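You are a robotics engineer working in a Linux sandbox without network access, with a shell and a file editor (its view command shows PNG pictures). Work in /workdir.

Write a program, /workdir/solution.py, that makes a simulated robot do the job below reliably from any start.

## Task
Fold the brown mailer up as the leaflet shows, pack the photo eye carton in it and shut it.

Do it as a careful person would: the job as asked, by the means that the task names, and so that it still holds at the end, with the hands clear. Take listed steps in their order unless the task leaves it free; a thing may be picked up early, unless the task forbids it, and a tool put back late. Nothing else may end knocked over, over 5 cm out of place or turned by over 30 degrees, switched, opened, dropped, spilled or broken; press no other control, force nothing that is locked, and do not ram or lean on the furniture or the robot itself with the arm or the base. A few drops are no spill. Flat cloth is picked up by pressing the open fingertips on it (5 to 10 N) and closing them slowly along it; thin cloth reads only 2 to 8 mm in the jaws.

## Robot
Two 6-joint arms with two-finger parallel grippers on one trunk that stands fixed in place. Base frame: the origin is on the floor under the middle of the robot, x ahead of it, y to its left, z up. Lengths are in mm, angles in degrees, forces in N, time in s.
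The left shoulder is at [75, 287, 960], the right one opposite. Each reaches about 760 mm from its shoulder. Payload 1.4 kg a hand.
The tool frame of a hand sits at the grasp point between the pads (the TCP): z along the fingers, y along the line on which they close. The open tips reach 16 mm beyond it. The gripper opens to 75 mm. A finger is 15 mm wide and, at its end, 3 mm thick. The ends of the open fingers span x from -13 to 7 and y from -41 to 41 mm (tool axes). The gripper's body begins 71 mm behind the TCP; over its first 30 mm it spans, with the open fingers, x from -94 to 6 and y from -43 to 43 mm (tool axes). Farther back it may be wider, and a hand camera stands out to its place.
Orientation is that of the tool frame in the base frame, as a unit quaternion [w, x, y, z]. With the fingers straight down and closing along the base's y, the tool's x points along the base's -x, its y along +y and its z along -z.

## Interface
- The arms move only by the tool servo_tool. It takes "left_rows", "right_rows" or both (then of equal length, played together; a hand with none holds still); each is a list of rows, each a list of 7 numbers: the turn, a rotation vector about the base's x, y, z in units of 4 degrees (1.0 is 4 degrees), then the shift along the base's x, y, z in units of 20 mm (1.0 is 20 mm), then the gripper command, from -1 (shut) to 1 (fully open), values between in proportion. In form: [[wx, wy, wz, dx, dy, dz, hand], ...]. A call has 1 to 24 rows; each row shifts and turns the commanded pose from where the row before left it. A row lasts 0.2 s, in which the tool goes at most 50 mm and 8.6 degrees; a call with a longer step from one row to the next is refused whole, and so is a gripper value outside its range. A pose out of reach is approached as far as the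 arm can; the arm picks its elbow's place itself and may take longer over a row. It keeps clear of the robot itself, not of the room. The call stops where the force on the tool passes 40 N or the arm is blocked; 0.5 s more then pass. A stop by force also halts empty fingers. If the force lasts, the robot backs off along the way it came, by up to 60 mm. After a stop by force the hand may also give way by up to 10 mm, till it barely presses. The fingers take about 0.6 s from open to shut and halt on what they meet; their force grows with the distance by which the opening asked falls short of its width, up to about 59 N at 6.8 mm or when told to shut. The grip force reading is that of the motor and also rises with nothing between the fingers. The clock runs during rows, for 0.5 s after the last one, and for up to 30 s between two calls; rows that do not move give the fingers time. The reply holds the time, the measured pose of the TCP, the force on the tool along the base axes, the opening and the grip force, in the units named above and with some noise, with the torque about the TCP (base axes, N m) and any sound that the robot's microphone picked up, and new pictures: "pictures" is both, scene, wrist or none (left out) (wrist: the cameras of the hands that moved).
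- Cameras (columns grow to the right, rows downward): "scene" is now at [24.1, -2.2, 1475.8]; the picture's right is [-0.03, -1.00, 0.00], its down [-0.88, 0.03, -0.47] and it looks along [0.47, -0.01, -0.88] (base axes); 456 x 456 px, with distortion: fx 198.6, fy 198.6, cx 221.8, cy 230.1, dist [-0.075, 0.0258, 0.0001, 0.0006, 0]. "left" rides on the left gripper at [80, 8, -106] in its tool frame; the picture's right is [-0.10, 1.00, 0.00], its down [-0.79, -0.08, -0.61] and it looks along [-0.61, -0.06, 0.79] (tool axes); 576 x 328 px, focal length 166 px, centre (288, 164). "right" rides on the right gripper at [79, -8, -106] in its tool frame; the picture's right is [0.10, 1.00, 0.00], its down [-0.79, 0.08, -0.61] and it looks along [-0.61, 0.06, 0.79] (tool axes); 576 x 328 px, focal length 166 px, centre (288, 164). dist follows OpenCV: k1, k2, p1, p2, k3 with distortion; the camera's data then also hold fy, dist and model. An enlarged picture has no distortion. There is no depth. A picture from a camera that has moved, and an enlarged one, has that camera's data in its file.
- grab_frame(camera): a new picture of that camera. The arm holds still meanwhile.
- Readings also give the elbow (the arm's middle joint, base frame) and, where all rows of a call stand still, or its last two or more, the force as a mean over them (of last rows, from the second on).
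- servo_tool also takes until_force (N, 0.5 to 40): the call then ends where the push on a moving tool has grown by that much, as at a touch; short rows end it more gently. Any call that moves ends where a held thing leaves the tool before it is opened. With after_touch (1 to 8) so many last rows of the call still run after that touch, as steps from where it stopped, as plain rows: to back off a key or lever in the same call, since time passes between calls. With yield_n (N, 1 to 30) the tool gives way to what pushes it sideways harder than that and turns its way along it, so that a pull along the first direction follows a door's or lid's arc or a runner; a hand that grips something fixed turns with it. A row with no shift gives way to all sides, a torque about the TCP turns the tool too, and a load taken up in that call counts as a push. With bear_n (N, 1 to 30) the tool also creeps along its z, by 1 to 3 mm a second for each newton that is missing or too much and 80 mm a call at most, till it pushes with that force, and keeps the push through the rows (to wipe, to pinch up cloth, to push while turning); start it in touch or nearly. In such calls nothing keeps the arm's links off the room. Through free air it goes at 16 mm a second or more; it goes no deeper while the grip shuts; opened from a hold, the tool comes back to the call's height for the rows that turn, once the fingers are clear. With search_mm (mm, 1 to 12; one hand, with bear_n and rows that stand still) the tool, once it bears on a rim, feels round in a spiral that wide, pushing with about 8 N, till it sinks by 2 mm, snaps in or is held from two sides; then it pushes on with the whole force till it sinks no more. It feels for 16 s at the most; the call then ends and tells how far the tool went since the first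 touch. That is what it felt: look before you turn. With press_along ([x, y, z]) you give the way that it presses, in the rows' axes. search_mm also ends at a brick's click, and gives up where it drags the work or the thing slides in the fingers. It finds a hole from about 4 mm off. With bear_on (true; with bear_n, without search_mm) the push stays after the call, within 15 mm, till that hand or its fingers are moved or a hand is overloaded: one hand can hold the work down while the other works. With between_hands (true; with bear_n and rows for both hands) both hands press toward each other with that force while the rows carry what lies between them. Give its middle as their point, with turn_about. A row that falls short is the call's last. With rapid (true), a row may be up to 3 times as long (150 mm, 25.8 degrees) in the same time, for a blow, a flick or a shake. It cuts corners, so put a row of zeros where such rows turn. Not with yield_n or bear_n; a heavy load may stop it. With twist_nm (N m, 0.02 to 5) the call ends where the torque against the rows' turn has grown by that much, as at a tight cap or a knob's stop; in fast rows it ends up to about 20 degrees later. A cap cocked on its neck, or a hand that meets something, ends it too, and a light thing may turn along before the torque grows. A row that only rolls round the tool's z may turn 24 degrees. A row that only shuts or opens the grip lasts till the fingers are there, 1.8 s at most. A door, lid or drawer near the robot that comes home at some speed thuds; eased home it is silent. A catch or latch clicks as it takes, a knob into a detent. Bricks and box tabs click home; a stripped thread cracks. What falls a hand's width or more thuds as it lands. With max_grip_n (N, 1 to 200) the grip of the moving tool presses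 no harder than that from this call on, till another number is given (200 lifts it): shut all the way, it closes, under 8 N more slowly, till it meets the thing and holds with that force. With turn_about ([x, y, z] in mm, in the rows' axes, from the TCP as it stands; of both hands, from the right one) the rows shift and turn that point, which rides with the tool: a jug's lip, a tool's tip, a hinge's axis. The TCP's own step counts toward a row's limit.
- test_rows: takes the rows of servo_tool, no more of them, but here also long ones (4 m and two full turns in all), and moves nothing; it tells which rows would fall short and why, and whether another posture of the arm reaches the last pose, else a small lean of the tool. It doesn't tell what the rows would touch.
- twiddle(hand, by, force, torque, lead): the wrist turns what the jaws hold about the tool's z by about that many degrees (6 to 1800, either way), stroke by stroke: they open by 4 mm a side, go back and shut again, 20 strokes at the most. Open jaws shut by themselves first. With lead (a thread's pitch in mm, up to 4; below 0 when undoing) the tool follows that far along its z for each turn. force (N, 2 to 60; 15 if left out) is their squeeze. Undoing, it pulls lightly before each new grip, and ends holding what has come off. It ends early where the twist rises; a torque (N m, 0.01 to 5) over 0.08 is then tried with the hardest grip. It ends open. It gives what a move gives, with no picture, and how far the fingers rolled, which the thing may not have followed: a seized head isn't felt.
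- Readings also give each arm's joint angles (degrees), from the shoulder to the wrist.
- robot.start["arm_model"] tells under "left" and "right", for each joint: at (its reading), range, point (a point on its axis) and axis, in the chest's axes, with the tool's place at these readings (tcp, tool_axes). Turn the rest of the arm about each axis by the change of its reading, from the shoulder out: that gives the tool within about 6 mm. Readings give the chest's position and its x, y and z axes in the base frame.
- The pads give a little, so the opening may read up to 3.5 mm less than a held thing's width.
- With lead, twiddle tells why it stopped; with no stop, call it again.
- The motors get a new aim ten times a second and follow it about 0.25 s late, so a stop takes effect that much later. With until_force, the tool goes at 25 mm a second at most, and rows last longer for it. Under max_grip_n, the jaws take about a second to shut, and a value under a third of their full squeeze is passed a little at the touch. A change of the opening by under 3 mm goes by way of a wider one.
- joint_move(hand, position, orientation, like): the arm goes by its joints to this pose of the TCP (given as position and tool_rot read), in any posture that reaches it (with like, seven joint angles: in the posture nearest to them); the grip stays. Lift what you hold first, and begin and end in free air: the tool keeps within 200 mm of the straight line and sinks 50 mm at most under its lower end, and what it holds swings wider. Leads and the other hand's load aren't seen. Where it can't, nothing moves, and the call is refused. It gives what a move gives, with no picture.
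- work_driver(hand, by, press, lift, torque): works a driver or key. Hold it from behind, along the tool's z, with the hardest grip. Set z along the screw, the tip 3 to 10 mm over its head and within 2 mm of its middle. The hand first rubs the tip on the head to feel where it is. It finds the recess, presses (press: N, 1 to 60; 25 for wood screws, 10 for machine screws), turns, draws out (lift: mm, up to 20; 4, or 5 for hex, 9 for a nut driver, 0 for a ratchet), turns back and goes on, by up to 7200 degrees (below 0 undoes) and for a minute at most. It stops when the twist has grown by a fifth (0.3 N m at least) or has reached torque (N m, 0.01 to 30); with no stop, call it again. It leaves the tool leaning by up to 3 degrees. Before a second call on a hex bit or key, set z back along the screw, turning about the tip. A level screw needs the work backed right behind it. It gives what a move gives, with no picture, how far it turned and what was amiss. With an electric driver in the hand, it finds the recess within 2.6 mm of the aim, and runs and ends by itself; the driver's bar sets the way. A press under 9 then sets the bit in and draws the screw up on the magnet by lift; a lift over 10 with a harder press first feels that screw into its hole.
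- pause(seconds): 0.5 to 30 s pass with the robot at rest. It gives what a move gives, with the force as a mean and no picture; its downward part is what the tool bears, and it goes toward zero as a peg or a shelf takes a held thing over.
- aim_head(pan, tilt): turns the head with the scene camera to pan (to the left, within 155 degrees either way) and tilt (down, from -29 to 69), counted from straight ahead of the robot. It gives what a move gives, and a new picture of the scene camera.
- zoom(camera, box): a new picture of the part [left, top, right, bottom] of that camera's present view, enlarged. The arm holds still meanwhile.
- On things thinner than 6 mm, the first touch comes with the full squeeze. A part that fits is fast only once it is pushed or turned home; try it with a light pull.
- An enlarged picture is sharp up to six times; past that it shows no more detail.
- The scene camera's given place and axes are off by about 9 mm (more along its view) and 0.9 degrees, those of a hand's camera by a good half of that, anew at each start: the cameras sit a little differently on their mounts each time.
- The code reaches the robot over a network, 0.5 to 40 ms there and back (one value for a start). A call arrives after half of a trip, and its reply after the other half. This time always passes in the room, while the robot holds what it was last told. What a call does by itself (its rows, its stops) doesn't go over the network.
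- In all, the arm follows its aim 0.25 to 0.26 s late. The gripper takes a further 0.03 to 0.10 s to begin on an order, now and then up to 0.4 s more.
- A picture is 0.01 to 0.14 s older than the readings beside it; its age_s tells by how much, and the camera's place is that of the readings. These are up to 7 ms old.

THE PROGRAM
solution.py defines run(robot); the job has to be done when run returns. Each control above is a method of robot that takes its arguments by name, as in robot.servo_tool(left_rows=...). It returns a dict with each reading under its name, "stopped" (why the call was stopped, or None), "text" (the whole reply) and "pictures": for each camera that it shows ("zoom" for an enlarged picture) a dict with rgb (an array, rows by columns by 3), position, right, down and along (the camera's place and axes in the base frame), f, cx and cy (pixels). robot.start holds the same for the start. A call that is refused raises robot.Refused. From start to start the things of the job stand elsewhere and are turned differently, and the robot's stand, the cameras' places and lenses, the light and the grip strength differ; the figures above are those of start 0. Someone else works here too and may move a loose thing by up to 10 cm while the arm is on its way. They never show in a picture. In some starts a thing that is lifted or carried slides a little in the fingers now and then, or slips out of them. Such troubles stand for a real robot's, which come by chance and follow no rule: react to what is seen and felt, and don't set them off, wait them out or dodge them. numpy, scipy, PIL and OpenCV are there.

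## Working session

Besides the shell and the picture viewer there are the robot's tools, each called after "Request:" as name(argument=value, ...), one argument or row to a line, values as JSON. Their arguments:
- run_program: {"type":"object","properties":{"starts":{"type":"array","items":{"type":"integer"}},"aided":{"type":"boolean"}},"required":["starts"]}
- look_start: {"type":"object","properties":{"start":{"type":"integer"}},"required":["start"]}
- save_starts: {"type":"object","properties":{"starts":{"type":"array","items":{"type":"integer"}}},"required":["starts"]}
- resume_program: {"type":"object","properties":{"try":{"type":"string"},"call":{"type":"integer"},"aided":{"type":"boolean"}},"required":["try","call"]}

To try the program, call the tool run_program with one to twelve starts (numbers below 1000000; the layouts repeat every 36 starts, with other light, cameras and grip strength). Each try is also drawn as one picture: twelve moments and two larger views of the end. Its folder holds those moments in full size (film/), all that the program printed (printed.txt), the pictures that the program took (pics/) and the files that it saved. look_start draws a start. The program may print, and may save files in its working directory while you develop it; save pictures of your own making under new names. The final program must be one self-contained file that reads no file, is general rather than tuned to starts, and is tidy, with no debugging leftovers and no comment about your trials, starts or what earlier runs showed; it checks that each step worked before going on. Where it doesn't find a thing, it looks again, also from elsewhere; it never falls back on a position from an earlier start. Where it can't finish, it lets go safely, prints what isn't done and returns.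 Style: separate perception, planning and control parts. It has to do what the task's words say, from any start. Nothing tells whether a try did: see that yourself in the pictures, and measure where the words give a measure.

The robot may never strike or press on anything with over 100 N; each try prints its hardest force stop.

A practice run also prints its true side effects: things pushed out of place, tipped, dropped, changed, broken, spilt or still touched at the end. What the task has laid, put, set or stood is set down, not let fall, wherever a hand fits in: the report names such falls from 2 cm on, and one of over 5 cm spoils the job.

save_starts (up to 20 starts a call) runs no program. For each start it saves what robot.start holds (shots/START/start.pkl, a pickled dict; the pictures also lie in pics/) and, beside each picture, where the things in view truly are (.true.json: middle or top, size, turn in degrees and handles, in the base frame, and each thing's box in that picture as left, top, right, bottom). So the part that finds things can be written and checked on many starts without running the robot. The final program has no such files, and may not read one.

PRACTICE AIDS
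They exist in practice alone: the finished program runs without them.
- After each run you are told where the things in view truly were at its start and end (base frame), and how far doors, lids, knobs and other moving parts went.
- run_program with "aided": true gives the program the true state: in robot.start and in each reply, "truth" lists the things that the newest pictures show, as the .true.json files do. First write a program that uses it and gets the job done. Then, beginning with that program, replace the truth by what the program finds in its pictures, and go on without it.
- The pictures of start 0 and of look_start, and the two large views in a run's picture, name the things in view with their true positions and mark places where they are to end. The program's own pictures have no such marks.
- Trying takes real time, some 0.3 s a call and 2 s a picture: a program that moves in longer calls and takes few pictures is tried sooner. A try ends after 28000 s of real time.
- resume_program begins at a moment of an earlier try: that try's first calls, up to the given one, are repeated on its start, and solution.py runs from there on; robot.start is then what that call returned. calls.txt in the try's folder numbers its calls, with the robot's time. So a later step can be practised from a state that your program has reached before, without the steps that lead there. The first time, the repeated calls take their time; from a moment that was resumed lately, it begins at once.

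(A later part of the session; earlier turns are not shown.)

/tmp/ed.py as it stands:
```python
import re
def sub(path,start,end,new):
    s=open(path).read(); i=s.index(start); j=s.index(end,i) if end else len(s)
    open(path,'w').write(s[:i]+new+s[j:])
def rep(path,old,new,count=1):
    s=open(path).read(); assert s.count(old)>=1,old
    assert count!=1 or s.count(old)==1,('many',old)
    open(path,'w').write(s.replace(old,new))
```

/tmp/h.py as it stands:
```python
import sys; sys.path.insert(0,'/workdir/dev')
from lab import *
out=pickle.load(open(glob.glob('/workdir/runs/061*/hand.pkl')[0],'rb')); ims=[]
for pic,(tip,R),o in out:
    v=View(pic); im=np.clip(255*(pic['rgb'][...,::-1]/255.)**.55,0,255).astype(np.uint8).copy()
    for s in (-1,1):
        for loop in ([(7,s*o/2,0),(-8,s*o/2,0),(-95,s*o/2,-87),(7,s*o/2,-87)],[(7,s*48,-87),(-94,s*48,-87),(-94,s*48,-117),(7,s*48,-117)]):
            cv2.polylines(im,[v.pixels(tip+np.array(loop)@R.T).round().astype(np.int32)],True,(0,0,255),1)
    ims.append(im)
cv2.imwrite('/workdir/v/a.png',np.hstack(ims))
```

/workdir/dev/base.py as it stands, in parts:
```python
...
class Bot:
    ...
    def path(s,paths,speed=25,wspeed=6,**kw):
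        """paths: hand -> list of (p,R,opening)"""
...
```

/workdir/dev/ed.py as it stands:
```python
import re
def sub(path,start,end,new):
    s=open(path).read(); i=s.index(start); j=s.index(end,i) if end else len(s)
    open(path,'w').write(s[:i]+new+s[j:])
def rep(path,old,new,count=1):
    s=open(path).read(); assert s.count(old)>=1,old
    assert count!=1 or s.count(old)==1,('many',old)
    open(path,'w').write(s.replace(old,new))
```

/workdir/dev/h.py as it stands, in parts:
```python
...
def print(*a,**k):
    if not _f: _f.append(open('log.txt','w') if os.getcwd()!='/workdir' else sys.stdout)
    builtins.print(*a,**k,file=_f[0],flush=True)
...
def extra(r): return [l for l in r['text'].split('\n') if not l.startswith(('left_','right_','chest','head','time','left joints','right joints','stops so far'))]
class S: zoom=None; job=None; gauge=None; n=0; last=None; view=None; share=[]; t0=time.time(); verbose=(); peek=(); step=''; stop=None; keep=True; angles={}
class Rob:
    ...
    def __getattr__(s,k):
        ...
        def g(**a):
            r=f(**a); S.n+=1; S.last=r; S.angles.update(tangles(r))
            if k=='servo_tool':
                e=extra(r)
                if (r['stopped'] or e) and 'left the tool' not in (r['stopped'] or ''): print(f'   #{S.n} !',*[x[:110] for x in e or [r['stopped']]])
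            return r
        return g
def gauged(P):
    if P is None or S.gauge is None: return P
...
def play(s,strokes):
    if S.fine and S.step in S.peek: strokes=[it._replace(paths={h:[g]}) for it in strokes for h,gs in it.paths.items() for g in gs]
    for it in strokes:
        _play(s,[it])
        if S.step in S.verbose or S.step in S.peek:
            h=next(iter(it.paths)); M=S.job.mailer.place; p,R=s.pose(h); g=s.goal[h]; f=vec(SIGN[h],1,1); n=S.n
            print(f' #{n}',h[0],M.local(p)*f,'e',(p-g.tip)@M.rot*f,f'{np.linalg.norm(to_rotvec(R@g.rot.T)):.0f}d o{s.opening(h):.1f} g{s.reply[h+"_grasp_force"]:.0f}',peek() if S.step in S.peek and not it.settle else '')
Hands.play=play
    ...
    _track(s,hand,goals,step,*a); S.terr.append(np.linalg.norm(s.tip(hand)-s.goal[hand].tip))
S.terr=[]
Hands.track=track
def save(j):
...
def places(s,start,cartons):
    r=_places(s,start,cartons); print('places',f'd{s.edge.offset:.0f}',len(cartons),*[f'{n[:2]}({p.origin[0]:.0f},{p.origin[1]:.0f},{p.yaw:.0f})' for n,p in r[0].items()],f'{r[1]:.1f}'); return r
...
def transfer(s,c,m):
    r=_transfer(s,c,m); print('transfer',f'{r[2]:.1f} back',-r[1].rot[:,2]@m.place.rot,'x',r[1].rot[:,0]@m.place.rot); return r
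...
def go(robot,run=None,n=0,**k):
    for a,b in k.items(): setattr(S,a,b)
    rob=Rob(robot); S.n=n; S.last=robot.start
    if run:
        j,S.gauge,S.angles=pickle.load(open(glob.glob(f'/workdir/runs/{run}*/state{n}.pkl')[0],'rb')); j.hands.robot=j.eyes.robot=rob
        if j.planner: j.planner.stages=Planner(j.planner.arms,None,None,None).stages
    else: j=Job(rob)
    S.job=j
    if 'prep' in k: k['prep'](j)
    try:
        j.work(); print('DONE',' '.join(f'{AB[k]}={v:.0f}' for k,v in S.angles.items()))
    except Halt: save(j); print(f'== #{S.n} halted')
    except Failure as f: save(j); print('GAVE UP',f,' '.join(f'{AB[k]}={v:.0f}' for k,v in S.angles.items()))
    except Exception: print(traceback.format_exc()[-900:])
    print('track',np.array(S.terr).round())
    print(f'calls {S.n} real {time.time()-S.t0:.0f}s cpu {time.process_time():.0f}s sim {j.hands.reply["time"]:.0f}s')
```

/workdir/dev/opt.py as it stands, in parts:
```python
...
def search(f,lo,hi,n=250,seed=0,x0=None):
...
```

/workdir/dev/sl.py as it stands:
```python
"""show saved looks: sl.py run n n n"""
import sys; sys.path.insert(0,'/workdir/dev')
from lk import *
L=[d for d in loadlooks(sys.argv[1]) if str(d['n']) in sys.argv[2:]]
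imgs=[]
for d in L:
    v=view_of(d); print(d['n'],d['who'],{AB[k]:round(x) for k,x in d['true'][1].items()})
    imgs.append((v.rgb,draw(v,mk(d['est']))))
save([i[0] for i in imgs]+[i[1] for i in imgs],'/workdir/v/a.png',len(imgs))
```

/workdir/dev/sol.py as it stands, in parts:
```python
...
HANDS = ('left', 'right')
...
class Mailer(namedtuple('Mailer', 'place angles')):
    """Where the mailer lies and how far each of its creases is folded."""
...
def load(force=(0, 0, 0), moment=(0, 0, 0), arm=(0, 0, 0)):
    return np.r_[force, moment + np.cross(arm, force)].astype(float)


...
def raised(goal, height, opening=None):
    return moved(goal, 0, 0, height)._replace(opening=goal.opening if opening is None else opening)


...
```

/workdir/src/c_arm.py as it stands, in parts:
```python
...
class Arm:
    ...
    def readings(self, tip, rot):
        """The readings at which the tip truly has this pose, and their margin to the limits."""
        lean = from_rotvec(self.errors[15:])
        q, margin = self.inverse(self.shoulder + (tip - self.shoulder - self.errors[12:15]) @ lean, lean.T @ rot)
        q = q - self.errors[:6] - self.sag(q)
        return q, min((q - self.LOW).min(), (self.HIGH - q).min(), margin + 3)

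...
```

View /workdir/v/a.png

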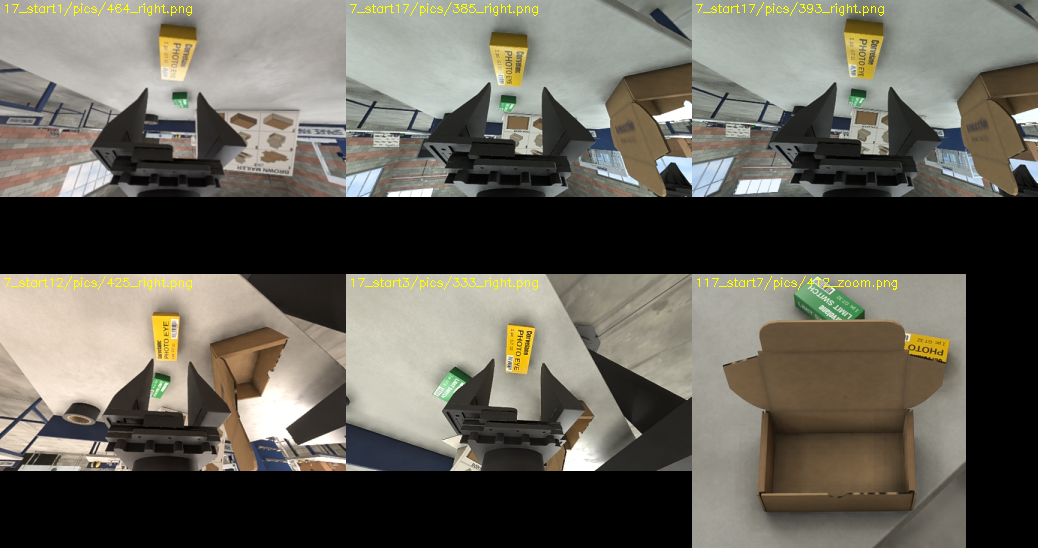

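```bash
cd /workdir; sed -n 60,139p src/c_arm.py; grep -A32 "#348 carton" runs/117_start17/log.txt | grep -v "^   #" | cut -c1-130 | head -14; cat > /tmp/t2.py <<'E'
import sys; sys.path.insert(0,'/workdir/dev')
from h import *
for run,n in (('117_start17',326),('117_start1',298),('117_start3',None),('111_start6',None)):
    import re
    n=int(re.search(r'== #(\d+) pack',open(f'/workdir/runs/{run}/log.txt').read()).group(1))
    j,_,A=pickle.load(open(f'/workdir/runs/{run}/state{n}.pkl','rb'))
    M=Mailer(j.places['lid'],j.mailer.angles)
    g,d,m=j.planner.transfer(j.carton,M); a=j.hands.arms['right']
    for x in (g,raised(g,35),raised(g,70),d): print(run,x.tip,a.readings(x.tip,x.rot))
E
python3 /tmp/t2.py
```

```text
    def inverse(self, tip, rot):
        """Joint angles for a pose, and how far they are from the nearest limit."""
        wrist = tip - rot @ self.LINKS[5] - self.shoulder
        heading = bearing(wrist)
        r = turn(EZ, -heading) @ rot
        pitch = (bearing((r[2, 2], r[0, 2])) + 60) % 360 - 60
        out, up = np.hypot(*wrist[:2]) - 20 - 74 * sin(pitch), wrist[2] - 74 * cos(pitch)
        upper, lower, span = 264, np.hypot(60, 245), np.hypot(out, up)
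        bend = np.degrees(np.arccos(np.clip((span**2 - upper**2 - lower**2) / (2 * upper * lower), -1, 1)))
        shoulder = bearing((up, out)) - bearing((upper + lower * cos(bend), lower * sin(bend)))
        elbow = bend + bearing((245, 60))
        q = vec(self.sign * heading, shoulder, elbow, pitch - shoulder - elbow,
                90 - self.sign * np.degrees(np.arcsin(np.clip(r[1, 2], -1, 1))),
                self.sign * bearing((r[1, 1], r[1, 0])))
        return q, min((q - self.LOW).min(), (self.HIGH - q).min(), 0.7 * (upper + lower - span))

    def weight(self, q):
        """The torque of the arm's weight about each joint."""
        points, spins, rots, _ = self.links(q)
        centres = points + np.einsum('kij,kj->ki', rots, self.CENTRES)
        mass = np.cumsum(self.MASSES[::-1])[::-1, None]
        moment = np.cumsum((self.MASSES[:, None] * centres)[::-1], 0)[::-1] - mass * points
        return (np.cross(moment, -0.00981 * EZ) * spins).sum(1)

    def sag(self, q):
        return self.SAG * self.weight(q)

    def levers(self, q):
        """The tip's shift for a radian of each joint."""
        points, spins, _, tip = self.links(q)
        return np.cross(spins, tip - points)

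    def torques(self, q, load):
        """The joint torques in N m at which the tip gives out this force and this moment in N mm."""
        points, spins, _, tip = self.links(q)
        return (np.cross(spins, tip - points) @ load[:3] + spins @ load[3:]) / 1000

    def give(self, q, load):
        """The lead of the command over the joints that makes the tip give out this load."""
        return np.degrees(self.torques(q, load) / self.STIFFNESS)

    def friction(self, q, load=NO_FORCE):
        return self.FRICTION + self.BINDING * np.abs(self.weight(q) - self.torques(q, load))

    def bearable(self, q, load):
        """The load, scaled down till the lead that it takes does not count as a blocked arm."""
        if np.linalg.norm(load[:3]) < 12:
            return load
        (tip0, rot0), (tip1, rot1) = self.forward(q), self.forward(q + self.give(q, load))
        return load * min(1, 88 / np.linalg.norm(tip1 - tip0), 13 / np.linalg.norm(to_rotvec(rot1 @ rot0.T)))

    def true_pose(self, q, lead, errors=None):
        """Where the tip truly is at these readings; lead is the command less the reading."""
        errors = self.errors if errors is None else errors
        tip, rot = self.forward(q + errors[:6] + self.sag(q) - self.PLAY * np.clip(lead / self.friction(q), -1, 1))
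        lean = from_rotvec(errors[15:])
        return self.shoulder + errors[12:15] + lean @ (tip - self.shoulder), lean @ rot

    def readings(self, tip, rot):
        """The readings at which the tip truly has this pose, and their margin to the limits."""
        lean = from_rotvec(self.errors[15:])
        q, margin = self.inverse(self.shoulder + (tip - self.shoulder - self.errors[12:15]) @ lean, lean.T @ rot)
        q = q - self.errors[:6] - self.sag(q)
        return q, min((q - self.LOW).min(), (self.HIGH - q).min(), margin + 3)

    def camera_pose(self, q, lead, mount, errors=None):
        errors = self.errors if errors is None else errors
        tip, rot = self.true_pose(q, lead, errors)
        return tip + rot @ (mount[0] + errors[6:9]), rot @ from_rotvec(errors[9:12]) @ mount[1]

    def learn(self, sightings):
        """Fit the errors to measured poses of the hand's camera."""
        def misfit(errors):
            rows = [(errors - self.USUAL) / self.SPREAD]
            for seen in sightings:
                position, rot = self.camera_pose(seen.joints, seen.lead, seen.mount, errors)
                rows.append(seen.weight @ np.r_[position - seen.position, to_rotvec(rot @ seen.rot.T)])
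            return np.concatenate(rows)

        self.errors = least_squares(misfit, self.errors, x_scale=self.SPREAD, max_nfev=4).x
#348 carton reach_carton [ 656. -134.   59.] 26 2.5 err[ 5.3 -2.7]0 z13 tilt0
Trouble in the step "pack the carton": the arm was stopped: stopped in row 7 (right hand): the force on the tool passed its limit 
#360 look attempt 0.95 err[-1.   0.4]-0.3 mv[ 1. -0.]0 
#362 look pack 0.95 err[-0.5  0.3]-0.2 mv[ 0. -0.]0 
#363 carton carton_is_packed None None inf 
#364 carton find_carton [ 638. -131.   53.] 26 0.7 err[-1.8  0.3]-1 z13 tilt0
transfer 0.3 back [ 0.5 -0.1  0.9] x [ 0.9  0.1 -0.5]
#368 carton reach_carton [ 641. -128.   54.] 26 3.0 err[2.1 0.3]1 z13 tilt0
#377 look pack 0.95 err[-0.9  0.5]-0.2 mv[ 1. -0.]0 
#389 look pack 0.95 err[-0.8  0.5]-0.1 mv[ 1. -4.]-0 
#390 carton carton_is_packed [402.  87.  86.] 26 1.8 err[ 0.6 -1.9]-1 z16 tilt0
== #390 fold_wing_l t634
#391 look lean_on 0.94 err[-0.8  0.7]-0.1 mv[ 1. -1.]0 
#400 look lean_on 0.95 err[-0.9  0.5]-0.3 mv[ 1. -1.]0 
transfer 0.5 back [ 0.5 -0.1  0.9] x [ 0.9  0.1 -0.5]
117_start17 [ 648.7 -137.8  738. ] (array([ 11.5,  74.8,  38.3,  40.9,  66.5, -44.6]), np.float64(11.597275734681437))
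117_start17 [ 648.7 -137.8  773. ] (array([ 11.5,  72.4,  35.1,  46.5,  66.5, -44.6]), np.float64(9.550982559101248))
117_start17 [ 648.7 -137.8  808. ] (array([ 11.5,  72.2,  27.6,  54.2,  66.5, -44.6]), np.float64(5.838200387218137))
117_start17 [399.7  95.7 745.6] (array([ 48.8,  46.8,  93.6,   7.1,  73.5, -44.1]), np.float64(71.1980979765917))
transfer 0.8 back [ 0.5 -0.1  0.9] x [ 0.9  0.1 -0.5]
117_start1 [ 647.5 -161.3  738. ] (array([ 12.5,  71.6,  45.6,  32.8,  80. , -20.1]), np.float64(17.33418030068087))
117_start1 [ 647.5 -161.3  773. ] (array([ 12.5,  68.8,  43.2,  38. ,  80. , -20.1]), np.float64(15.30629912850997))
117_start1 [ 647.5 -161.3  808. ] (array([ 12.5,  67.2,  38.2,  44.5,  80. , -20.1]), np.float64(11.584482979340265))
117_start1 [387.2  94.3 744.2] (array([ 49. ,  49.7,  87.4,  14.5,  73.9, -42.1]), np.float64(68.26916235953263))
transfer -0.4 back [ 0.7 -0.1  0.7] x [ 0.7  0.1 -0.7]
117_start3 [ 604.1 -201.3  738. ] (array([  1.1,  88.6,  13.4,  76.8,  49.5, -87.2]), np.float64(-0.6397306023260851))
117_start3 [ 604.1 -201.3  773. ] (array([  1.1,  84.8,  13.4,  80.6,  49.5, -87.2]), np.float64(-2.209049884382341))
117_start3 [ 604.1 -201.3  808. ] (array([  1.1,  81. ,  13.4,  84.4,  49.5, -87.2]), np.float64(-5.3985895767784875))
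117_start3 [375.7  10.4 745.6] (array([ 37. ,  37.4, 119.4,  -9. ,  62.9, -50. ]), np.float64(55.58714563948274))
transfer 0.5 back [ 0.7 -0.   0.7] x [ 0.7  0.  -0.7]
111_start6 [644.8 -66.  738. ] (array([ 15. ,  77.5,  38.1,  35.6,  60.1, -38.6]), np.float64(11.430178382600461))
111_start6 [644.8 -66.  773. ] (array([ 15. ,  74.3,  36.4,  40.4,  60.1, -38.6]), np.float64(10.355016311510616))
111_start6 [644.8 -66.  808. ] (array([ 14.9,  72.8,  31.5,  46.8,  60.1, -38.6]), np.float64(7.59588263397419))
111_start6 [397.6 109.8 742.8] (array([ 44.3,  48.7,  96.4,   1.3,  65.7, -33. ]), np.float64(63.71430788820865))
```

```bash
cd /workdir; sed -n 1,22p runs/117_start15/log.txt | cut -c1-230; echo; grep -A14 "== .*crease_walls" runs/117_start14/log.txt | cut -c1-130;  sed -n 94,100p runs/117_start14/calls.txt
```

```text
== #0 survey t0
#5 carton find_carton [ 674. -111.   36.] 26 2.1 err[6.7 0.8]-1 z13 tilt0
#6 carton find_carton [ 678. -108.   37.] 26 0.7 err[2.1 0.2]-0 z13 tilt0
== #6 calibrate t14
#28 look calibrate 0.97 err[0.  0.7]-0.0 mv[0. 0.]0 
   #39 ! right hand out of reach, approached as far as the arm can: row 1 (row 1: the arm would meet the robot's body; 
Trouble in the step "learn where the hands are": the arm was stopped: it came too near to the robot.
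#44 look attempt 0.97 err[-0.   0.7]-0.0 mv[-0. -1.]0 
#66 look calibrate 0.97 err[-0.   0.6]0.0 mv[ 0. -1.]0 
#88 look calibrate 0.97 err[0.1 0.6]-0.0 mv[ 0. -1.]-0 
== #88 make_room t120
places d241 1 sc(374,89,-47) wa(386,66,-53) le(410,38,-53) ri(374,175,-89) li(386,103,-89) 0.8
== #88 crease_walls t165
#89 look pinch_front 0.96 err[0.  0.6]-0.0 mv[-0. -1.]0 
#91 look slide_to_edge 0.93 err[-0.1  0.6]-0.1 mv[ 0. -1.]0 
#99 look slide_to_edge 0.90 err[-0.   0.9]-0.1 mv[-19.   1.]-7 
#101 look slide_to_edge 0.93 err[0.  0.6]-0.2 mv[ 0. -1.]0 
#109 look slide_to_edge 0.98 err[0.3 0.4]-0.1 mv[ 2. -8.]-3 
#111 look slide_to_edge 0.93 err[0.  0.5]-0.1 mv[ 0. -0.]0 
#119 look slide_to_edge 0.98 err[0.3 0.7]0.1 mv[ 1. -7.]-3 
#121 look slide_to_edge 0.93 err[0.1 0.7]-0.2 mv[-0. -1.]0 
#129 look slide_to_edge 0.98 err[-0.2  0.4]0.0 mv[-0. -7.]-3 

== #50 crease_walls t83
#51 look pinch_front 1.00 err[0.  0.5]-0.0 mv[-0. -0.]0 
#53 look slide_to_edge 0.92 err[-0.5  0.1]-0.3 mv[ 0. -0.]0 
#61 look slide_to_edge 0.98 err[-1.  -0.4]-0.4 mv[-7.  5.]-2 
#73 look calibrate 0.97 err[-1.  -0.3]-0.5 mv[1. 0.]0 
#85 look calibrate 0.97 err[-1.  -0.4]-0.5 mv[1. 0.]0 
   #98 ! stopped in row 2 (left hand): the force on the tool passed its limit at 40 N (the readings are from after the 
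Trouble in the step "crease the front and back walls": the arm was stopped: stopped in row 2 (left hand): the force on the tool pa
#104 look attempt 0.63 err[-0.4  0.3]-0.1 mv[-5. 21.]4 
#105 look pinch_front 0.63 err[-0.4  0.3]-0.1 mv[ 0. -0.]0 
#107 look slide_to_edge 0.50 0.92 err[-0.8  0.1]-0.2 mv[ 1. -0.]0 
#115 look slide_to_edge 0.90 err[-1.2 -0.6]-0.1 mv[2. 4.]2 
#127 look calibrate 0.92 err[-1.4 -0.6]-0.1 mv[1. 1.]0 
#139 look calibrate 0.92 err[-1.3 -0.6]-0.1 mv[1. 1.]0 
#157 look pinch_front 0.89 err[-1.5  0.5]-0.5 mv[-0.  3.]1 F54/54
94 149.3 s servo_tool
95 150.0 s servo_tool
96 151.9 s servo_tool
97 154.7 s servo_tool
98 155.6 s servo_tool
99 158.5 s servo_tool
100 161.8 s servo_tool
```

```bash
cd /workdir; grep -A14 "== .*raise_front" runs/117_start14/log.txt | grep -v Trouble| cut -c1-130; grep -A9 "== .*raise_front" runs/117_start17/log.txt | grep -v Trouble| cut -c1-130; grep -h "look raise_front" runs/117_start*/log.txt | cut -c1-110 | awk '{printf "%s %s %s | ", $(NF-2),$(NF-1),$NF} NR%4==0{print ""}'
```

```text
== #190 raise_front t346
#209 look raise_front 0.87 err[-1.   0.4]-0.2 mv[3. 5.]3 F131/103
#218 look raise_front 0.86 err[-0.5  0.2]-0.2 mv[1. 3.]2 F57/? LF3/0 RF2/-1
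#220 look attempt 0.86 err[-0.4  0.2]-0.2 mv[ 0. -0.]0 
#221 look pinch_front 0.87 err[-0.4  0.2]-0.2 mv[ 0. -0.]0 
#230 look pinch_front 0.85 err[-1.   0.2]-0.1 mv[ 2. -4.]-1 F59/59
#233 look bring 0.83 err[-0.5  0.2]-0.4 mv[4. 1.]-1 F56/56
#251 look raise_front 0.86 err[-1.1  0.4]-0.2 mv[2. 8.]2 F131/103
   #253 ! stopped in row 3 (right hand): the force on the tool passed its limit at 40 N (the readings are from after the
#260 look attempt 0.44 0.88 err[-0.5 -0.1]-0.4 mv[-0. 13.]6 
#261 look pinch_front 0.88 err[-0.5  0. ]-0.4 mv[1. 0.]0 
#269 look pinch_front 0.86 err[-0.8  0.4]-0.4 mv[ 1. -1.]0 F58/59
#272 look bring 0.83 err[-0.8 -0. ]-0.4 mv[ 5. -1.]1 F55/56
== #142 raise_front t269
#161 look raise_front 0.85 err[-0.1  0.4]0.1 mv[-1. -2.]1 F126/128
#170 look raise_front 0.74 err[-0.4  0.5]-0.4 mv[1. 1.]1 F66/? LF1/0 RF1/?
#172 look attempt 0.72 err[-0.5  0.5]-0.4 mv[ 0. -1.]0 
#173 look pinch_front 0.73 err[-0.5  0.5]-0.4 mv[ 0. -0.]0 
#182 look pinch_front 0.73 err[-0.3  0.7]-0.2 mv[ 1. -2.]-0 F66/66
#201 look raise_front 0.89 err[-0.1  0.4]-0.1 mv[ 0. -3.]0 F131/134
#210 look raise_front 0.95 err[0.  0.4]-0.3 mv[0. 1.]1 F76/? LF-1/-1 RF9/?
== #210 tuck_ears_l t357
mv[-0. -3.]1 F126/128 | F73/? LF-1/? RF-0/-1 | 0. -2.]-0 F129/133 | F76/? LF-1/-1 RF-0/? | 
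mv[-0. -4.]1 F126/130 | F74/? LF-0/? RF0/-1 | mv[-3. -8.]-1 F131/134 | F76/? LF-1/-1 RF-1/-1 | 
mv[3. 5.]3 F131/103 | F57/? LF3/0 RF2/-1 | mv[2. 8.]2 F131/103 | mv[3. 1.]2 F127/131 | 
F79/? LF-9/-10 RF-8/-10 | mv[-1. -5.]4 F127/130 | F75/? LF-1/-1 RF-1/? | mv[-1. -2.]1 F126/128 | 
F66/? LF1/0 RF1/? | 0. -3.]0 F131/134 | F76/? LF-1/-1 RF9/? | 1. -3.]1 F130/134 | 
F81/82 LF-9/? RF-9/-10 | 1. -2.]2 F126/129 | F76/? LF-3/-4 RF-3/? | 0. -6.]1 F128/132 | 
F74/? LF-1/-1 RF9/? | mv[-1. -2.]2 F129/132 | F77/81 LF-3/? RF-3/-5 | 
```

```bash
cd /workdir; python3 dev/sl.py 117_start14 209 251 218; grep -A30 "== .*raise_front" runs/117_start14/log.txt | tail -17 | grep -v Trouble| cut -c1-130 | head -6; grep places runs/117_start14/log.txt
```

```text
209 raise_front {'Lo': 0, 'Lt': 0, 'Li': 0, 'Ro': 0, 'Rt': 0, 'Ri': 0, 'F': 103, 'B': 85, 'lid': 0, 'Lw': 1, 'LF': 0, 'RF': -1, 'LB': -17}
218 raise_front {'Lo': 0, 'Lt': 0, 'Li': 0, 'Lw': 1, 'LF': 0, 'RF': -1, 'LB': -17}
251 raise_front {'Lo': 0, 'Lt': 0, 'Li': 0, 'Ro': 0, 'Rt': 0, 'Ri': 0, 'F': 103, 'B': 82, 'lid': 0, 'Lw': 1, 'LF': 0, 'RF': -1, 'LB': -17}
#272 look bring 0.83 err[-0.8 -0. ]-0.4 mv[ 5. -1.]1 F55/56
#292 look raise_front 0.90 err[-1.4  0.4]-0.3 mv[3. 1.]2 F127/131
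#301 look raise_front 0.93 err[-0.7  0.6]-0.6 mv[ 1. -0.]1 F79/? LF-9/-10 RF-8/-10
== #301 tuck_ears_l t508
#302 look pinch_front 0.92 err[-0.7  0.8]-0.6 mv[ 1. -1.]1 
#311 look pinch_front 0.84 err[-0.8  0.7]-0.3 mv[1. 7.]0 F87/87
places d154 1 sc(374,-16,-65) wa(362,31,-59) le(386,-38,-71) ri(374,122,-101) li(386,57,-89) 0.9
```

View /workdir/v/a.png

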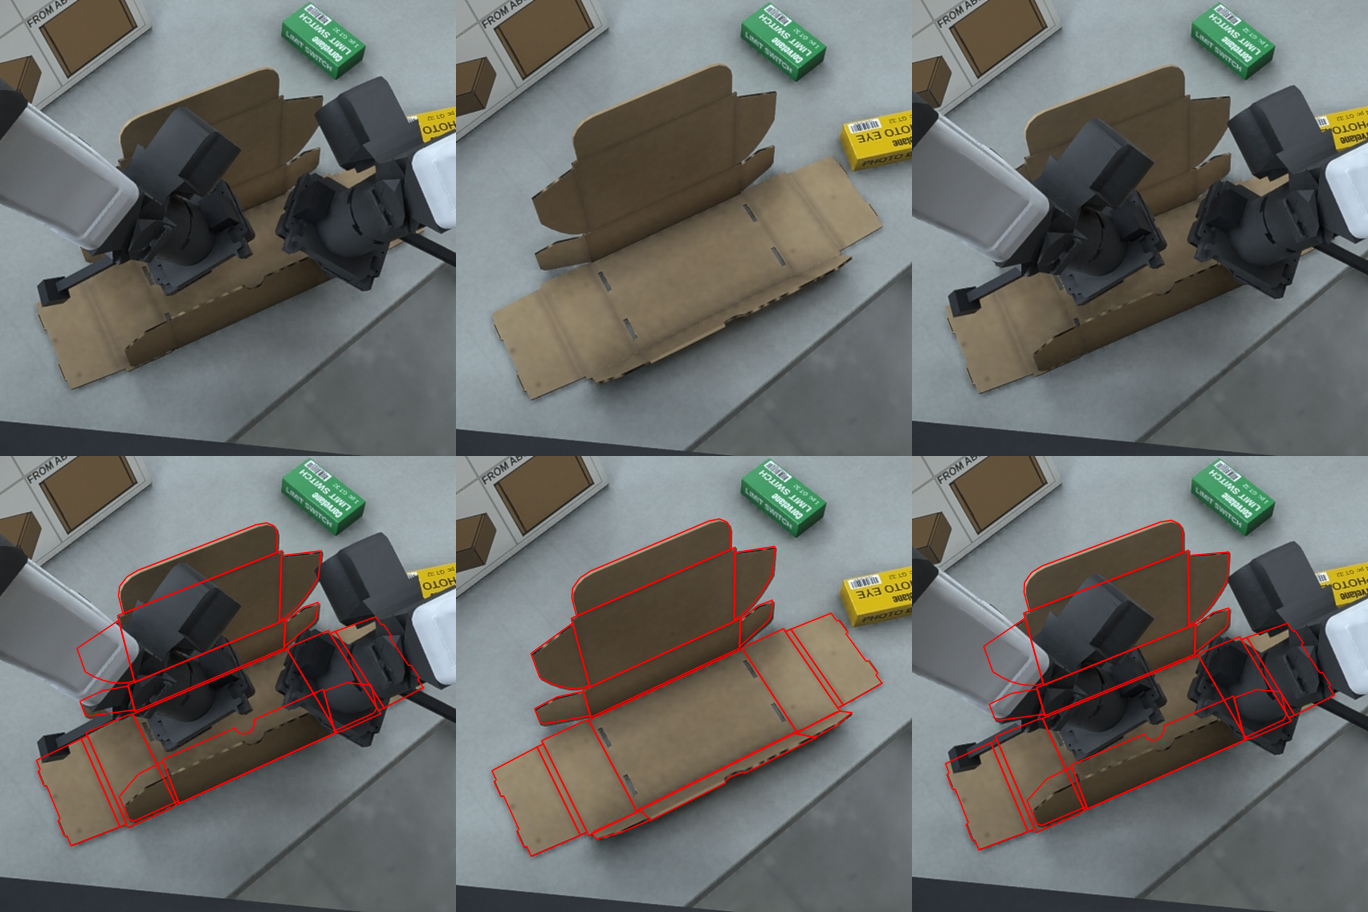

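```bash
cd /workdir; cat >> dev/h.py <<'E'
def pick(robot,*cands,**common):
    def gap(c):
        j=pickle.load(open(glob.glob(f'/workdir/runs/{c[0]}/state{c[1]}.pkl')[0],'rb'))[0]
        return abs(j.hands.reply['time']-robot.start['time'])+sum(np.abs(np.array(j.hands.reply[h+'_position'])-robot.start[h+'_position']).sum() for h in HANDS)
    c=min(cands,key=gap); go(robot,c[0],c[1],**{**common,**c[2]})
E
python3 - <<'E'
import sys; sys.path.insert(0,'/workdir/dev')
from ed import *
rep('dev/h.py',"f'/workdir/runs/{run}*/state{n}.pkl'","f'/workdir/runs/{run}/state{n}.pkl'")
rep('dev/h.py',"                e=extra(r)\n","                e=extra(r)\n                for h in HANDS:\n                    f=np.linalg.norm(r[h+'_ft_force']); key=S.step+':'+h[0]\n                    if f>32: S.force[key]=max(S.force.get(key,0),round(f))\n")
rep('dev/h.py',"S.terr=[]\n","S.terr=[]; S.force={}\n")
rep('dev/h.py',"print('track',np.array(S.terr).round())","print('track',np.array(S.terr).round().max(initial=0),*[f'{k}{v}' for k,v in S.force.items()])")
rep('dev/h.py',"""g{s.reply[h+"_grasp_force"]:.0f}',""","""g{s.reply[h+"_grasp_force"]:.0f} f{np.linalg.norm(s.reply[h+"_ft_force"]):.0f}',""")
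E
grep "== " runs/117_start0/log.txt | tr '\n' ' '; grep "== " runs/117_start4/log.txt | tr '\n' ' '; grep -A8 "== .*fold_wing_l" runs/117_start{0,17}/log.txt | cut -c1-140
```

```text
== #0 survey t0 == #6 calibrate t9 == #50 make_room t67 == #59 crease_walls t132 == #132 raise_back t291 == #149 raise_front t335 == #174 tuck_ears_l t377 == #200 lock_side_l t427 == #238 tuck_ears_r t514 == #272 lock_side_r t571 == #308 pack t655 == #342 fold_wing_l t695 == #407 fold_wing_r t781 == #438 fold_flap t824 == #453 shut_lid t851 == #0 survey t0 == #6 calibrate t9 == #50 make_room t60 == #50 crease_walls t119 == #126 raise_back t273 == #143 raise_front t314 == #169 tuck_ears_l t352 == #197 lock_side_l t403 runs/117_start0/log.txt:== #342 fold_wing_l t695
runs/117_start0/log.txt-#343 look lean_on 0.97 err[-0.4  0.7]0.2 mv[ 0. -1.]-0 
runs/117_start0/log.txt-#352 look lean_on 0.97 err[-0.3  0.7]0.2 mv[ 0. -1.]-0 
runs/117_start0/log.txt-#353 look fold_wing 0.97 err[-0.3  0.7]0.2 mv[ 0. -1.]-0 Lw0/?
runs/117_start0/log.txt-#374 look fold_wing 0.95 err[-0.2  0.9]-0.2 mv[ 0. -1.]0 Lw24/?
runs/117_start0/log.txt-Trouble in the step "fold the left wing": the wing sticks out.
runs/117_start0/log.txt-#378 look attempt 0.97 err[-0.4  0.3]-0.2 mv[ 0. -0.]0 
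runs/117_start0/log.txt-#379 look lean_on 0.97 err[-0.5  0.2]-0.2 mv[ 0. -0.]0 
runs/117_start0/log.txt-#388 look lean_on 0.97 err[-0.2  0.8]-0.1 mv[ 0. -1.]0 
--
runs/117_start17/log.txt:== #390 fold_wing_l t634
runs/117_start17/log.txt-#391 look lean_on 0.94 err[-0.8  0.7]-0.1 mv[ 1. -1.]0 
runs/117_start17/log.txt-#400 look lean_on 0.95 err[-0.9  0.5]-0.3 mv[ 1. -1.]0 
runs/117_start17/log.txt-#401 look fold_wing 0.95 err[-0.8  0.5]-0.2 mv[ 1. -1.]0 Lw-1/?
runs/117_start17/log.txt-#420 look fold_wing 0.94 err[-1.2  1. ]-0.3 mv[ 13. -13.]7 Lw49/?
runs/117_start17/log.txt-Trouble in the step "fold the left wing": the wing sticks out.
runs/117_start17/log.txt-#424 look attempt 0.94 err[-1.2  0.9]-0.1 mv[ 1. -1.]0 
runs/117_start17/log.txt-#425 look lean_on 0.94 err[-1.1  0.9]-0.1 mv[ 1. -1.]0 
runs/117_start17/log.txt-#434 look lean_on 0.94 err[-1.1  1. ]-0.3 mv[ 1. -1.]0 
```

```bash
cd /workdir; cat > solution.py <<'E'
import sys; sys.path.insert(0,'/workdir/dev')
from h import *
def run(robot):
    pick(robot,('117_start14',190,dict(peek=('raise_front',),only=('F','RF'),stop='tuck_ears_l')),
      ('117_start0',342,dict(peek=('fold_wing_l',),only=('Lw','lid','B'),stop='fold_wing_r')),
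      ('117_start4',197,dict(peek=('lock_side_l',),only=('F','B','Lo','Lt','Li','LF','LB'),stop='tuck_ears_r')),tries=1)
E
```

```text
(no output)
```

Request:
resume_program(
  try="runs/117_start14",
  call=190,
  aided=true,
)

```text
start 14: the program ran to its end; ended at 325 s after 0 calls; force stops 1, the hardest at 40 N; side effects: mailer front is still touched; mailer right front ear is still touched; picture: runs/118_start14/film.png
truly, at the start (base frame, mm): brown mailer middle [382.0, 86.0, 731.0], turned -81.0 degrees; photo eye carton middle [549.0, -175.0, 743.0], turned 117.0 degrees; brown mailer inside top [386.0, 86.0, 733.0], turned -81.0 degrees; brown mailer left front ear middle [283.0, 185.0, 731.0], turned to -0.0 degrees (shut 90.0, open 0.0); brown mailer front wall middle [301.0, 72.0, 731.0], turned to 0.0 degrees (shut 90.0, open 0.0); brown mailer left outer wall middle [363.0, 204.0, 731.0], turned to -0.0 degrees (shut 90.0, open 0.0); brown mailer left wall top middle [358.0, 233.0, 731.0], turned to 0.0 degrees (shut 90.0, open 0.0); brown mailer left inner wall middle [353.0, 262.0, 731.0], turned to 0.0 degrees (shut 90.0, open 0.0); brown mailer left back ear middle [444.0, 212.0, 731.0], turned to 0.0 degrees (shut 90.0, open 0.0); brown mailer back wall middle [465.0, 99.0, 731.0], turned to -0.0 degrees (shut 90.0, open 0.0); brown mailer right front ear middle [321.0, -41.0, 731.0], turned to -0.0 degrees (shut 90.0, open 0.0); brown mailer right outer wall middle [402.0, -33.0, 731.0], turned to -0.0 degrees (shut 90.0, open 0.0); brown mailer left lid wing middle [529.0, 212.0, 731.0], turned to 0.0 degrees (shut 90.0, open 0.0); brown mailer right wall top middle [407.0, -62.0, 731.0], turned to 0.0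 degrees (shut 90.0, open 0.0); brown mailer right back ear middle [482.0, -14.0, 731.0], turned to 0.0 degrees (shut 90.0, open 0.0); brown mailer lid middle [545.0, 112.0, 731.0], turned to -0.0 degrees (shut 90.0, open 0.0)
truly, at the end (base frame, mm): brown mailer middle [372.0, 29.0, 731.0], turned -61.0 degrees; photo eye carton middle [556.0, -173.0, 743.0], turned 109.0 degrees; brown mailer inside top [375.0, 31.0, 733.0], turned -61.0 degrees; brown mailer right front ear middle [378.0, -98.0, 757.0], turned to -1.0 degrees (shut 90.0, open 0.0); brown mailer front wall middle [323.0, 2.0, 758.0], turned to 92.8 degrees (shut 90.0, open 0.0); brown mailer right outer wall middle [430.0, -76.0, 732.0], turned to 0.3 degrees (shut 90.0, open 0.0); brown mailer left lid wing middle [376.0, 147.0, 841.0], turned to 1.3 degrees (shut 90.0, open 0.0); brown mailer right wall top middle [444.0, -102.0, 732.0], turned to 0.4 degrees (shut 90.0, open 0.0); brown mailer right back ear middle [483.0, -39.0, 756.0], turned to -17.1 degrees (shut 90.0, open 0.0); brown mailer right inner wall middle [458.0, -128.0, 732.0], turned to 0.0 degrees (shut 90.0, open 0.0); brown mailer back wall middle [422.0, 57.0, 758.0], turned to 87.3 degrees (shut 90.0, open 0.0); brown mailer left front ear middle [268.0, 103.0, 757.0], turned to 0.0 degrees (shut 90.0, open 0.0); brown mailer left wall top middle [300.0, 160.0, 732.0], turned to 0.3 degrees (shut 90.0, open 0.0); brown mailer right lid wing middle [474.0, -30.0, 841.0], turned to 1.2 degrees (shut 90.0, open 0.0); brown mailer left inner wall middle [286.0, 186.0, 732.0], turned to -0.0 degrees (shut 90.0, open 0.0); brown mailer left back ear middle [374.0, 160.0, 756.0], turned to -17.1 degrees (shut 90.0, open 0.0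)
truly, parts that move: brown mailer left front ear turns from 90 (shut) to 0 (open) degrees: -0 at the start, -0 to -0 on the way, 0 at the end; brown mailer front wall turns from 90 (shut) to 0 (open) degrees: 0 at the start, 0 to 93.7 on the way, 92.8 at the end; brown mailer left outer wall turns from 90 (shut) to 0 (open) degrees: -0 at the start, -0 to 1.1 on the way, 0.1 at the end; brown mailer left wall top turns from 90 (shut) to 0 (open) degrees: 0 at the start, 0 to 0.4 on the way, 0.3 at the end; brown mailer left inner wall turns from 90 (shut) to 0 (open) degrees: 0 at the start, 0 to 0 on the way, -0 at the end; brown mailer left back ear turns from 90 (shut) to 0 (open) degrees: 0 at the start, -34.3 to 0.3 on the way, -17.1 at the end; brown mailer back wall turns from 90 (shut) to 0 (open) degrees: -0 at the start, -0.1 to 150.5 on the way, 87.3 at the end; brown mailer right front ear turns from 90 (shut) to 0 (open) degrees: -0 at the start, -1.1 to -0 on the way, -1 at the end
```

Request:
resume_program(
  try="runs/117_start0",
  call=342,
  aided=true,
)

```text
start 0: the program ran to its end; ended at 624 s after 0 calls; force stops 0; side effects: none; picture: runs/119_start0/film.png
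truly, at the start (base frame, mm): brown mailer middle [348.0, 27.0, 731.0], turned -37.0 degrees; photo eye carton middle [558.0, -109.0, 743.0], turned 79.0 degrees; brown mailer inside top [350.0, 30.0, 733.0], turned -37.0 degrees; brown mailer left outer wall middle [252.0, 98.0, 731.0], turned to -0.0 degrees (shut 90.0, open 0.0); brown mailer left wall top middle [228.0, 116.0, 731.0], turned to 0.0 degrees (shut 90.0, open 0.0); brown mailer left inner wall middle [204.0, 133.0, 731.0], turned to 0.0 degrees (shut 90.0, open 0.0); brown mailer left back ear middle [305.0, 161.0, 731.0], turned to 0.0 degrees (shut 90.0, open 0.0); brown mailer left front ear middle [207.0, 29.0, 731.0], turned to -0.0 degrees (shut 90.0, open 0.0); brown mailer back wall middle [398.0, 94.0, 731.0], turned to -0.0 degrees (shut 90.0, open 0.0); brown mailer front wall middle [299.0, -40.0, 731.0], turned to 0.0 degrees (shut 90.0, open 0.0); brown mailer left lid wing middle [365.0, 220.0, 731.0], turned to 0.0 degrees (shut 90.0, open 0.0); brown mailer lid middle [446.0, 159.0, 731.0], turned to -0.0 degrees (shut 90.0, open 0.0); brown mailer right outer wall middle [444.0, -45.0, 731.0], turned to -0.0 degrees (shut 90.0, open 0.0); brown mailer right back ear middle [489.0, 24.0, 731.0], turned to 0.0 degrees (shut 90.0, open 0.0); brown mailer right front ear middle [392.0, -107.0, 731.0], turned to -0.0 degrees (shut 90.0, open 0.0); brown mailer right wall top middle [468.0, -62.0, 731.0], turned to 0.0 degrees (shut 90.0, open 0.0)
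truly, at the end (base frame, mm): brown mailer middle [382.0, 51.0, 731.0], turned -91.0 degrees; photo eye carton middle [381.0, 32.0, 746.0], turned 89.0 degrees; brown mailer inside top [386.0, 51.0, 733.0], turned -91.0 degrees; brown mailer left wall top middle [383.0, 141.0, 785.0], turned to 81.2 degrees (shut 90.0, open 0.0); brown mailer left front ear middle [350.0, 141.0, 757.0], turned to 89.5 degrees (shut 90.0, open 0.0); brown mailer left lid wing middle [450.0, 152.0, 840.0], turned to 1.0 degrees (shut 90.0, open 0.0); brown mailer left outer wall middle [383.0, 145.0, 758.0], turned to 89.5 degrees (shut 90.0, open 0.0); brown mailer left inner wall middle [383.0, 137.0, 760.0], turned to 97.9 degrees (shut 90.0, open 0.0); brown mailer left back ear middle [417.0, 141.0, 759.0], turned to 89.4 degrees (shut 90.0, open 0.0)
truly, parts that move: brown mailer left outer wall turns from 90 (shut) to 0 (open) degrees: -0 at the start, -0 to 90.5 on the way, 89.5 at the end; brown mailer left wall top turns from 90 (shut) to 0 (open) degrees: 0 at the start, 0 to 99 on the way, 81.2 at the end; brown mailer left inner wall turns from 90 (shut) to 0 (open) degrees: 0 at the start, 0 to 109.9 on the way, 97.9 at the end; brown mailer left back ear turns from 90 (shut) to 0 (open) degrees: 0 at the start, -26.8 to 150.5 on the way, 89.4 at the end; brown mailer left front ear turns from 90 (shut) to 0 (open) degrees: -0 at the start, -2.7 to 153.9 on the way, 89.5 at the end; brown mailer back wall turns from 90 (shut) to 0 (open) degrees: -0 at the start, -0.2 to 149 on the way, 85 at the end; brown mailer front wall turns from 90 (shut) to 0 (open) degrees: 0 at the start, -3.4 to 136 on the way, 88.4 at the end; brown mailer left lid wing turns from 90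 (shut) to 0 (open) degrees: 0 at the start, 0 to 1.5 on the way, 1 at the end
```

Request:
resume_program(
  try="runs/117_start4",
  call=197,
  aided=true,
)

```text
start 4: the program ran to its end; ended at 360 s after 0 calls; force stops 0; side effects: mailer front is still touched; picture: runs/120_start4/film.png
truly, at the start (base frame, mm): brown mailer middle [377.0, 166.0, 731.0], turned -13.0 degrees; photo eye carton middle [664.0, -98.0, 743.0], turned 39.0 degrees; brown mailer inside top [378.0, 170.0, 733.0], turned -13.0 degrees; brown mailer left back ear middle [283.0, 271.0, 731.0], turned to 0.0 degrees (shut 90.0, open 0.0); brown mailer back wall middle [395.0, 247.0, 731.0], turned to -0.0 degrees (shut 90.0, open 0.0); brown mailer left lid wing middle [315.0, 350.0, 731.0], turned to 0.0 degrees (shut 90.0, open 0.0); brown mailer lid middle [413.0, 326.0, 731.0], turned to -0.0 degrees (shut 90.0, open 0.0); brown mailer left outer wall middle [260.0, 192.0, 731.0], turned to -0.0 degrees (shut 90.0, open 0.0); brown mailer left wall top middle [231.0, 199.0, 731.0], turned to 0.0 degrees (shut 90.0, open 0.0); brown mailer left inner wall middle [202.0, 205.0, 731.0], turned to 0.0 degrees (shut 90.0, open 0.0); brown mailer tuck flap middle [430.0, 402.0, 731.0], turned to -0.0 degrees (shut 90.0, open 0.0); brown mailer left front ear middle [247.0, 111.0, 731.0], turned to -0.0 degrees (shut 90.0, open 0.0); brown mailer right back ear middle [507.0, 220.0, 731.0], turned to 0.0 degrees (shut 90.0, open 0.0); brown mailer front wall middle [359.0, 85.0, 731.0], turned to 0.0 degrees (shut 90.0, open 0.0); brown mailer right lid wing middle [512.0, 305.0, 731.0], turned to 0.0 degrees (shut 90.0, open 0.0); brown mailer right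 outer wall middle [494.0, 139.0, 731.0], turned to -0.0 degrees (shut 90.0, open 0.0)
truly, at the end (base frame, mm): brown mailer middle [463.0, 6.0, 731.0], turned -59.0 degrees; photo eye carton middle [664.0, -98.0, 743.0], turned 39.0 degrees; brown mailer inside top [466.0, 8.0, 733.0], turned -59.0 degrees; brown mailer right front ear middle [472.0, -122.0, 757.0], turned to -4.1 degrees (shut 90.0, open 0.0); brown mailer front wall middle [414.0, -23.0, 758.0], turned to 90.0 degrees (shut 90.0, open 0.0); brown mailer right outer wall middle [525.0, -96.0, 732.0], turned to 0.2 degrees (shut 90.0, open 0.0); brown mailer right wall top middle [540.0, -122.0, 732.0], turned to 0.5 degrees (shut 90.0, open 0.0); brown mailer right inner wall middle [555.0, -147.0, 732.0], turned to 0.3 degrees (shut 90.0, open 0.0); brown mailer right back ear middle [581.0, -56.0, 754.0], turned to -13.0 degrees (shut 90.0, open 0.0); brown mailer back wall middle [518.0, 40.0, 757.0], turned to 71.9 degrees (shut 90.0, open 0.0); brown mailer left inner wall middle [371.0, 160.0, 732.0], turned to -0.0 degrees (shut 90.0, open 0.0); brown mailer right lid wing middle [592.0, -34.0, 836.0], turned to 1.2 degrees (shut 90.0, open 0.0); brown mailer left front ear middle [387.0, 70.0, 757.0], turned to 81.6 degrees (shut 90.0, open 0.0); brown mailer left wall top middle [386.0, 135.0, 732.0], turned to 0.2 degrees (shut 90.0, open 0.0); brown mailer left lid wing middle [488.0, 139.0, 836.0], turned to 0.5 degrees (shut 90.0, open 0.0); brown mailer lid middle [540.0, 52.0, 834.0], turned to 0.8 degrees (shut 90.0, open 0.0)
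truly, parts that move: brown mailer left back ear turns from 90 (shut) to 0 (open) degrees: 0 at the start, -27.8 to 148.7 on the way, 75.2 at the end; brown mailer back wall turns from 90 (shut) to 0 (open) degrees: -0 at the start, -0.1 to 149.4 on the way, 71.9 at the end; brown mailer left lid wing turns from 90 (shut) to 0 (open) degrees: 0 at the start, 0 to 0.5 on the way, 0.5 at the end; brown mailer lid turns from 90 (shut) to 0 (open) degrees: -0 at the start, -0.1 to 4 on the way, 0.8 at the end; brown mailer left outer wall turns from 90 (shut) to 0 (open) degrees: -0 at the start, -0 to 0.7 on the way, 0.4 at the end; brown mailer left wall top turns from 90 (shut) to 0 (open) degrees: 0 at the start, 0 to 0.2 on the way, 0.2 at the end; brown mailer left inner wall turns from 90 (shut) to 0 (open) degrees: 0 at the start, 0 to 0 on the way, -0 at the end; brown mailer tuck flap turns from 90 (shut) to 0 (open) degrees: -0 at the start, -0 to 0.1 on the way, 0.1 at the end
```

```bash
cd /workdir; cat runs/118*/log.txt runs/119*/log.txt runs/120*/log.txt | cut -c1-150
```

```text
== #190 raise_front t196
^^^^^^^^^^^^^^^^^^
  File "/workdir/dev/sol.py", line 1882, in play
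    self.hands.play(placed(chain(*strokes), self.mailer.place))
    ~~~~~~~~~~~~~~~^^^^^^^^^^^^^^^^^^^^^^^^^^^^^^^^^^^^^^^^^^^^
  File "/workdir/dev/h.py", line 89, in play
    _play(s,[it])
    ~~~~~^^^^^^^^
  File "/workdir/dev/sol.py", line 1754, in play
    self.follow(item.paths, item.speed, item.spin)
    ~~~~~~~~~~~^^^^^^^^^^^^^^^^^^^^^^^^^^^^^^^^^^^
  File "/workdir/dev/sol.py", line 1710, in follow
    self.send(steps)
    ~~~~~~~~~^^^^^^^
  File "/workdir/dev/sol.py", line 1654, in send
    self.reply = self.robot.servo_tool(**rows, pictures='none')
                 ~~~~~~~~~~~~~~~~~~~~~^^^^^^^^^^^^^^^^^^^^^^^^^
  File "/workdir/dev/h.py", line 34, in g
    r=f(**a); S.n+=1; S.last=r; S.angles.update(tangles(r))
      ^
UnboundLocalError: cannot access local variable 'f' where it is not associated with a value

track 0.0
calls 190 real 196s cpu 1s sim 325s
== #342 fold_wing_l t462
#342 look lean_on  err[-0.4  0.8]0.2 mv[ 0. -1.]-0 
k
    try: _look(s,expected,doubtful,search,**k)
         ~~~~~^^^^^^^^^^^^^^^^^^^^^^^^^^^^^^^^
  File "/workdir/dev/sol.py", line 1905, in look
    for mailer, quality in self.fits(expected or {}, doubtful, search):
                           ~~~~~~~~~^^^^^^^^^^^^^^^^^^^^^^^^^^^^^^^^^^
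  File "/workdir/dev/sol.py", line 1894, in fits
    view = self.eyes.scene(np.vstack([start.points(), self.mailer.points()]), 30)
  File "/workdir/dev/h.py", line 60, in scene
    v=_scene(s,*a,**k); S.zoom=S.last; return v
  File "/workdir/dev/sol.py", line 1807, in scene
    view = View(self.robot.zoom(camera='scene', box=box)['pictures']['zoom'])
                ~~~~~~~~~~~~~~~^^^^^^^^^^^^^^^^^^^^^^^^^
  File "/workdir/dev/h.py", line 34, in g
    r=f(**a); S.n+=1; S.last=r; S.angles.update(tangles(r))
      ^
UnboundLocalError: cannot access local variable 'f' where it is not associated with a value

track 0.0
calls 342 real 462s cpu 1s sim 624s
== #197 lock_side_l t222
^^^^^^^^^^^^^^^^^^
  File "/workdir/dev/sol.py", line 1882, in play
    self.hands.play(placed(chain(*strokes), self.mailer.place))
    ~~~~~~~~~~~~~~~^^^^^^^^^^^^^^^^^^^^^^^^^^^^^^^^^^^^^^^^^^^^
  File "/workdir/dev/h.py", line 89, in play
    _play(s,[it])
    ~~~~~^^^^^^^^
  File "/workdir/dev/sol.py", line 1754, in play
    self.follow(item.paths, item.speed, item.spin)
    ~~~~~~~~~~~^^^^^^^^^^^^^^^^^^^^^^^^^^^^^^^^^^^
  File "/workdir/dev/sol.py", line 1710, in follow
    self.send(steps)
    ~~~~~~~~~^^^^^^^
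  File "/workdir/dev/sol.py", line 1654, in send
    self.reply = self.robot.servo_tool(**rows, pictures='none')
                 ~~~~~~~~~~~~~~~~~~~~~^^^^^^^^^^^^^^^^^^^^^^^^^
  File "/workdir/dev/h.py", line 34, in g
    r=f(**a); S.n+=1; S.last=r; S.angles.update(tangles(r))
      ^
UnboundLocalError: cannot access local variable 'f' where it is not associated with a value

track 0.0
calls 197 real 222s cpu 1s sim 360s
```

```bash
cd /workdir; python3 - <<'E'
import sys; sys.path.insert(0,'/workdir/dev')
from ed import *
rep('dev/h.py',"""f=np.linalg.norm(r[h+'_ft_force']); key=S.step+':'+h[0]
                    if f>32: S.force[key]=max(S.force.get(key,0),round(f))""","""push=np.linalg.norm(r[h+'_ft_force']); key=S.step+':'+h[0]
                    if push>32: S.force[key]=max(S.force.get(key,0),round(push))""")
E
python3 -c "
import sys; sys.path.insert(0,'/workdir/dev'); import h"
```

```text
(no output)
```

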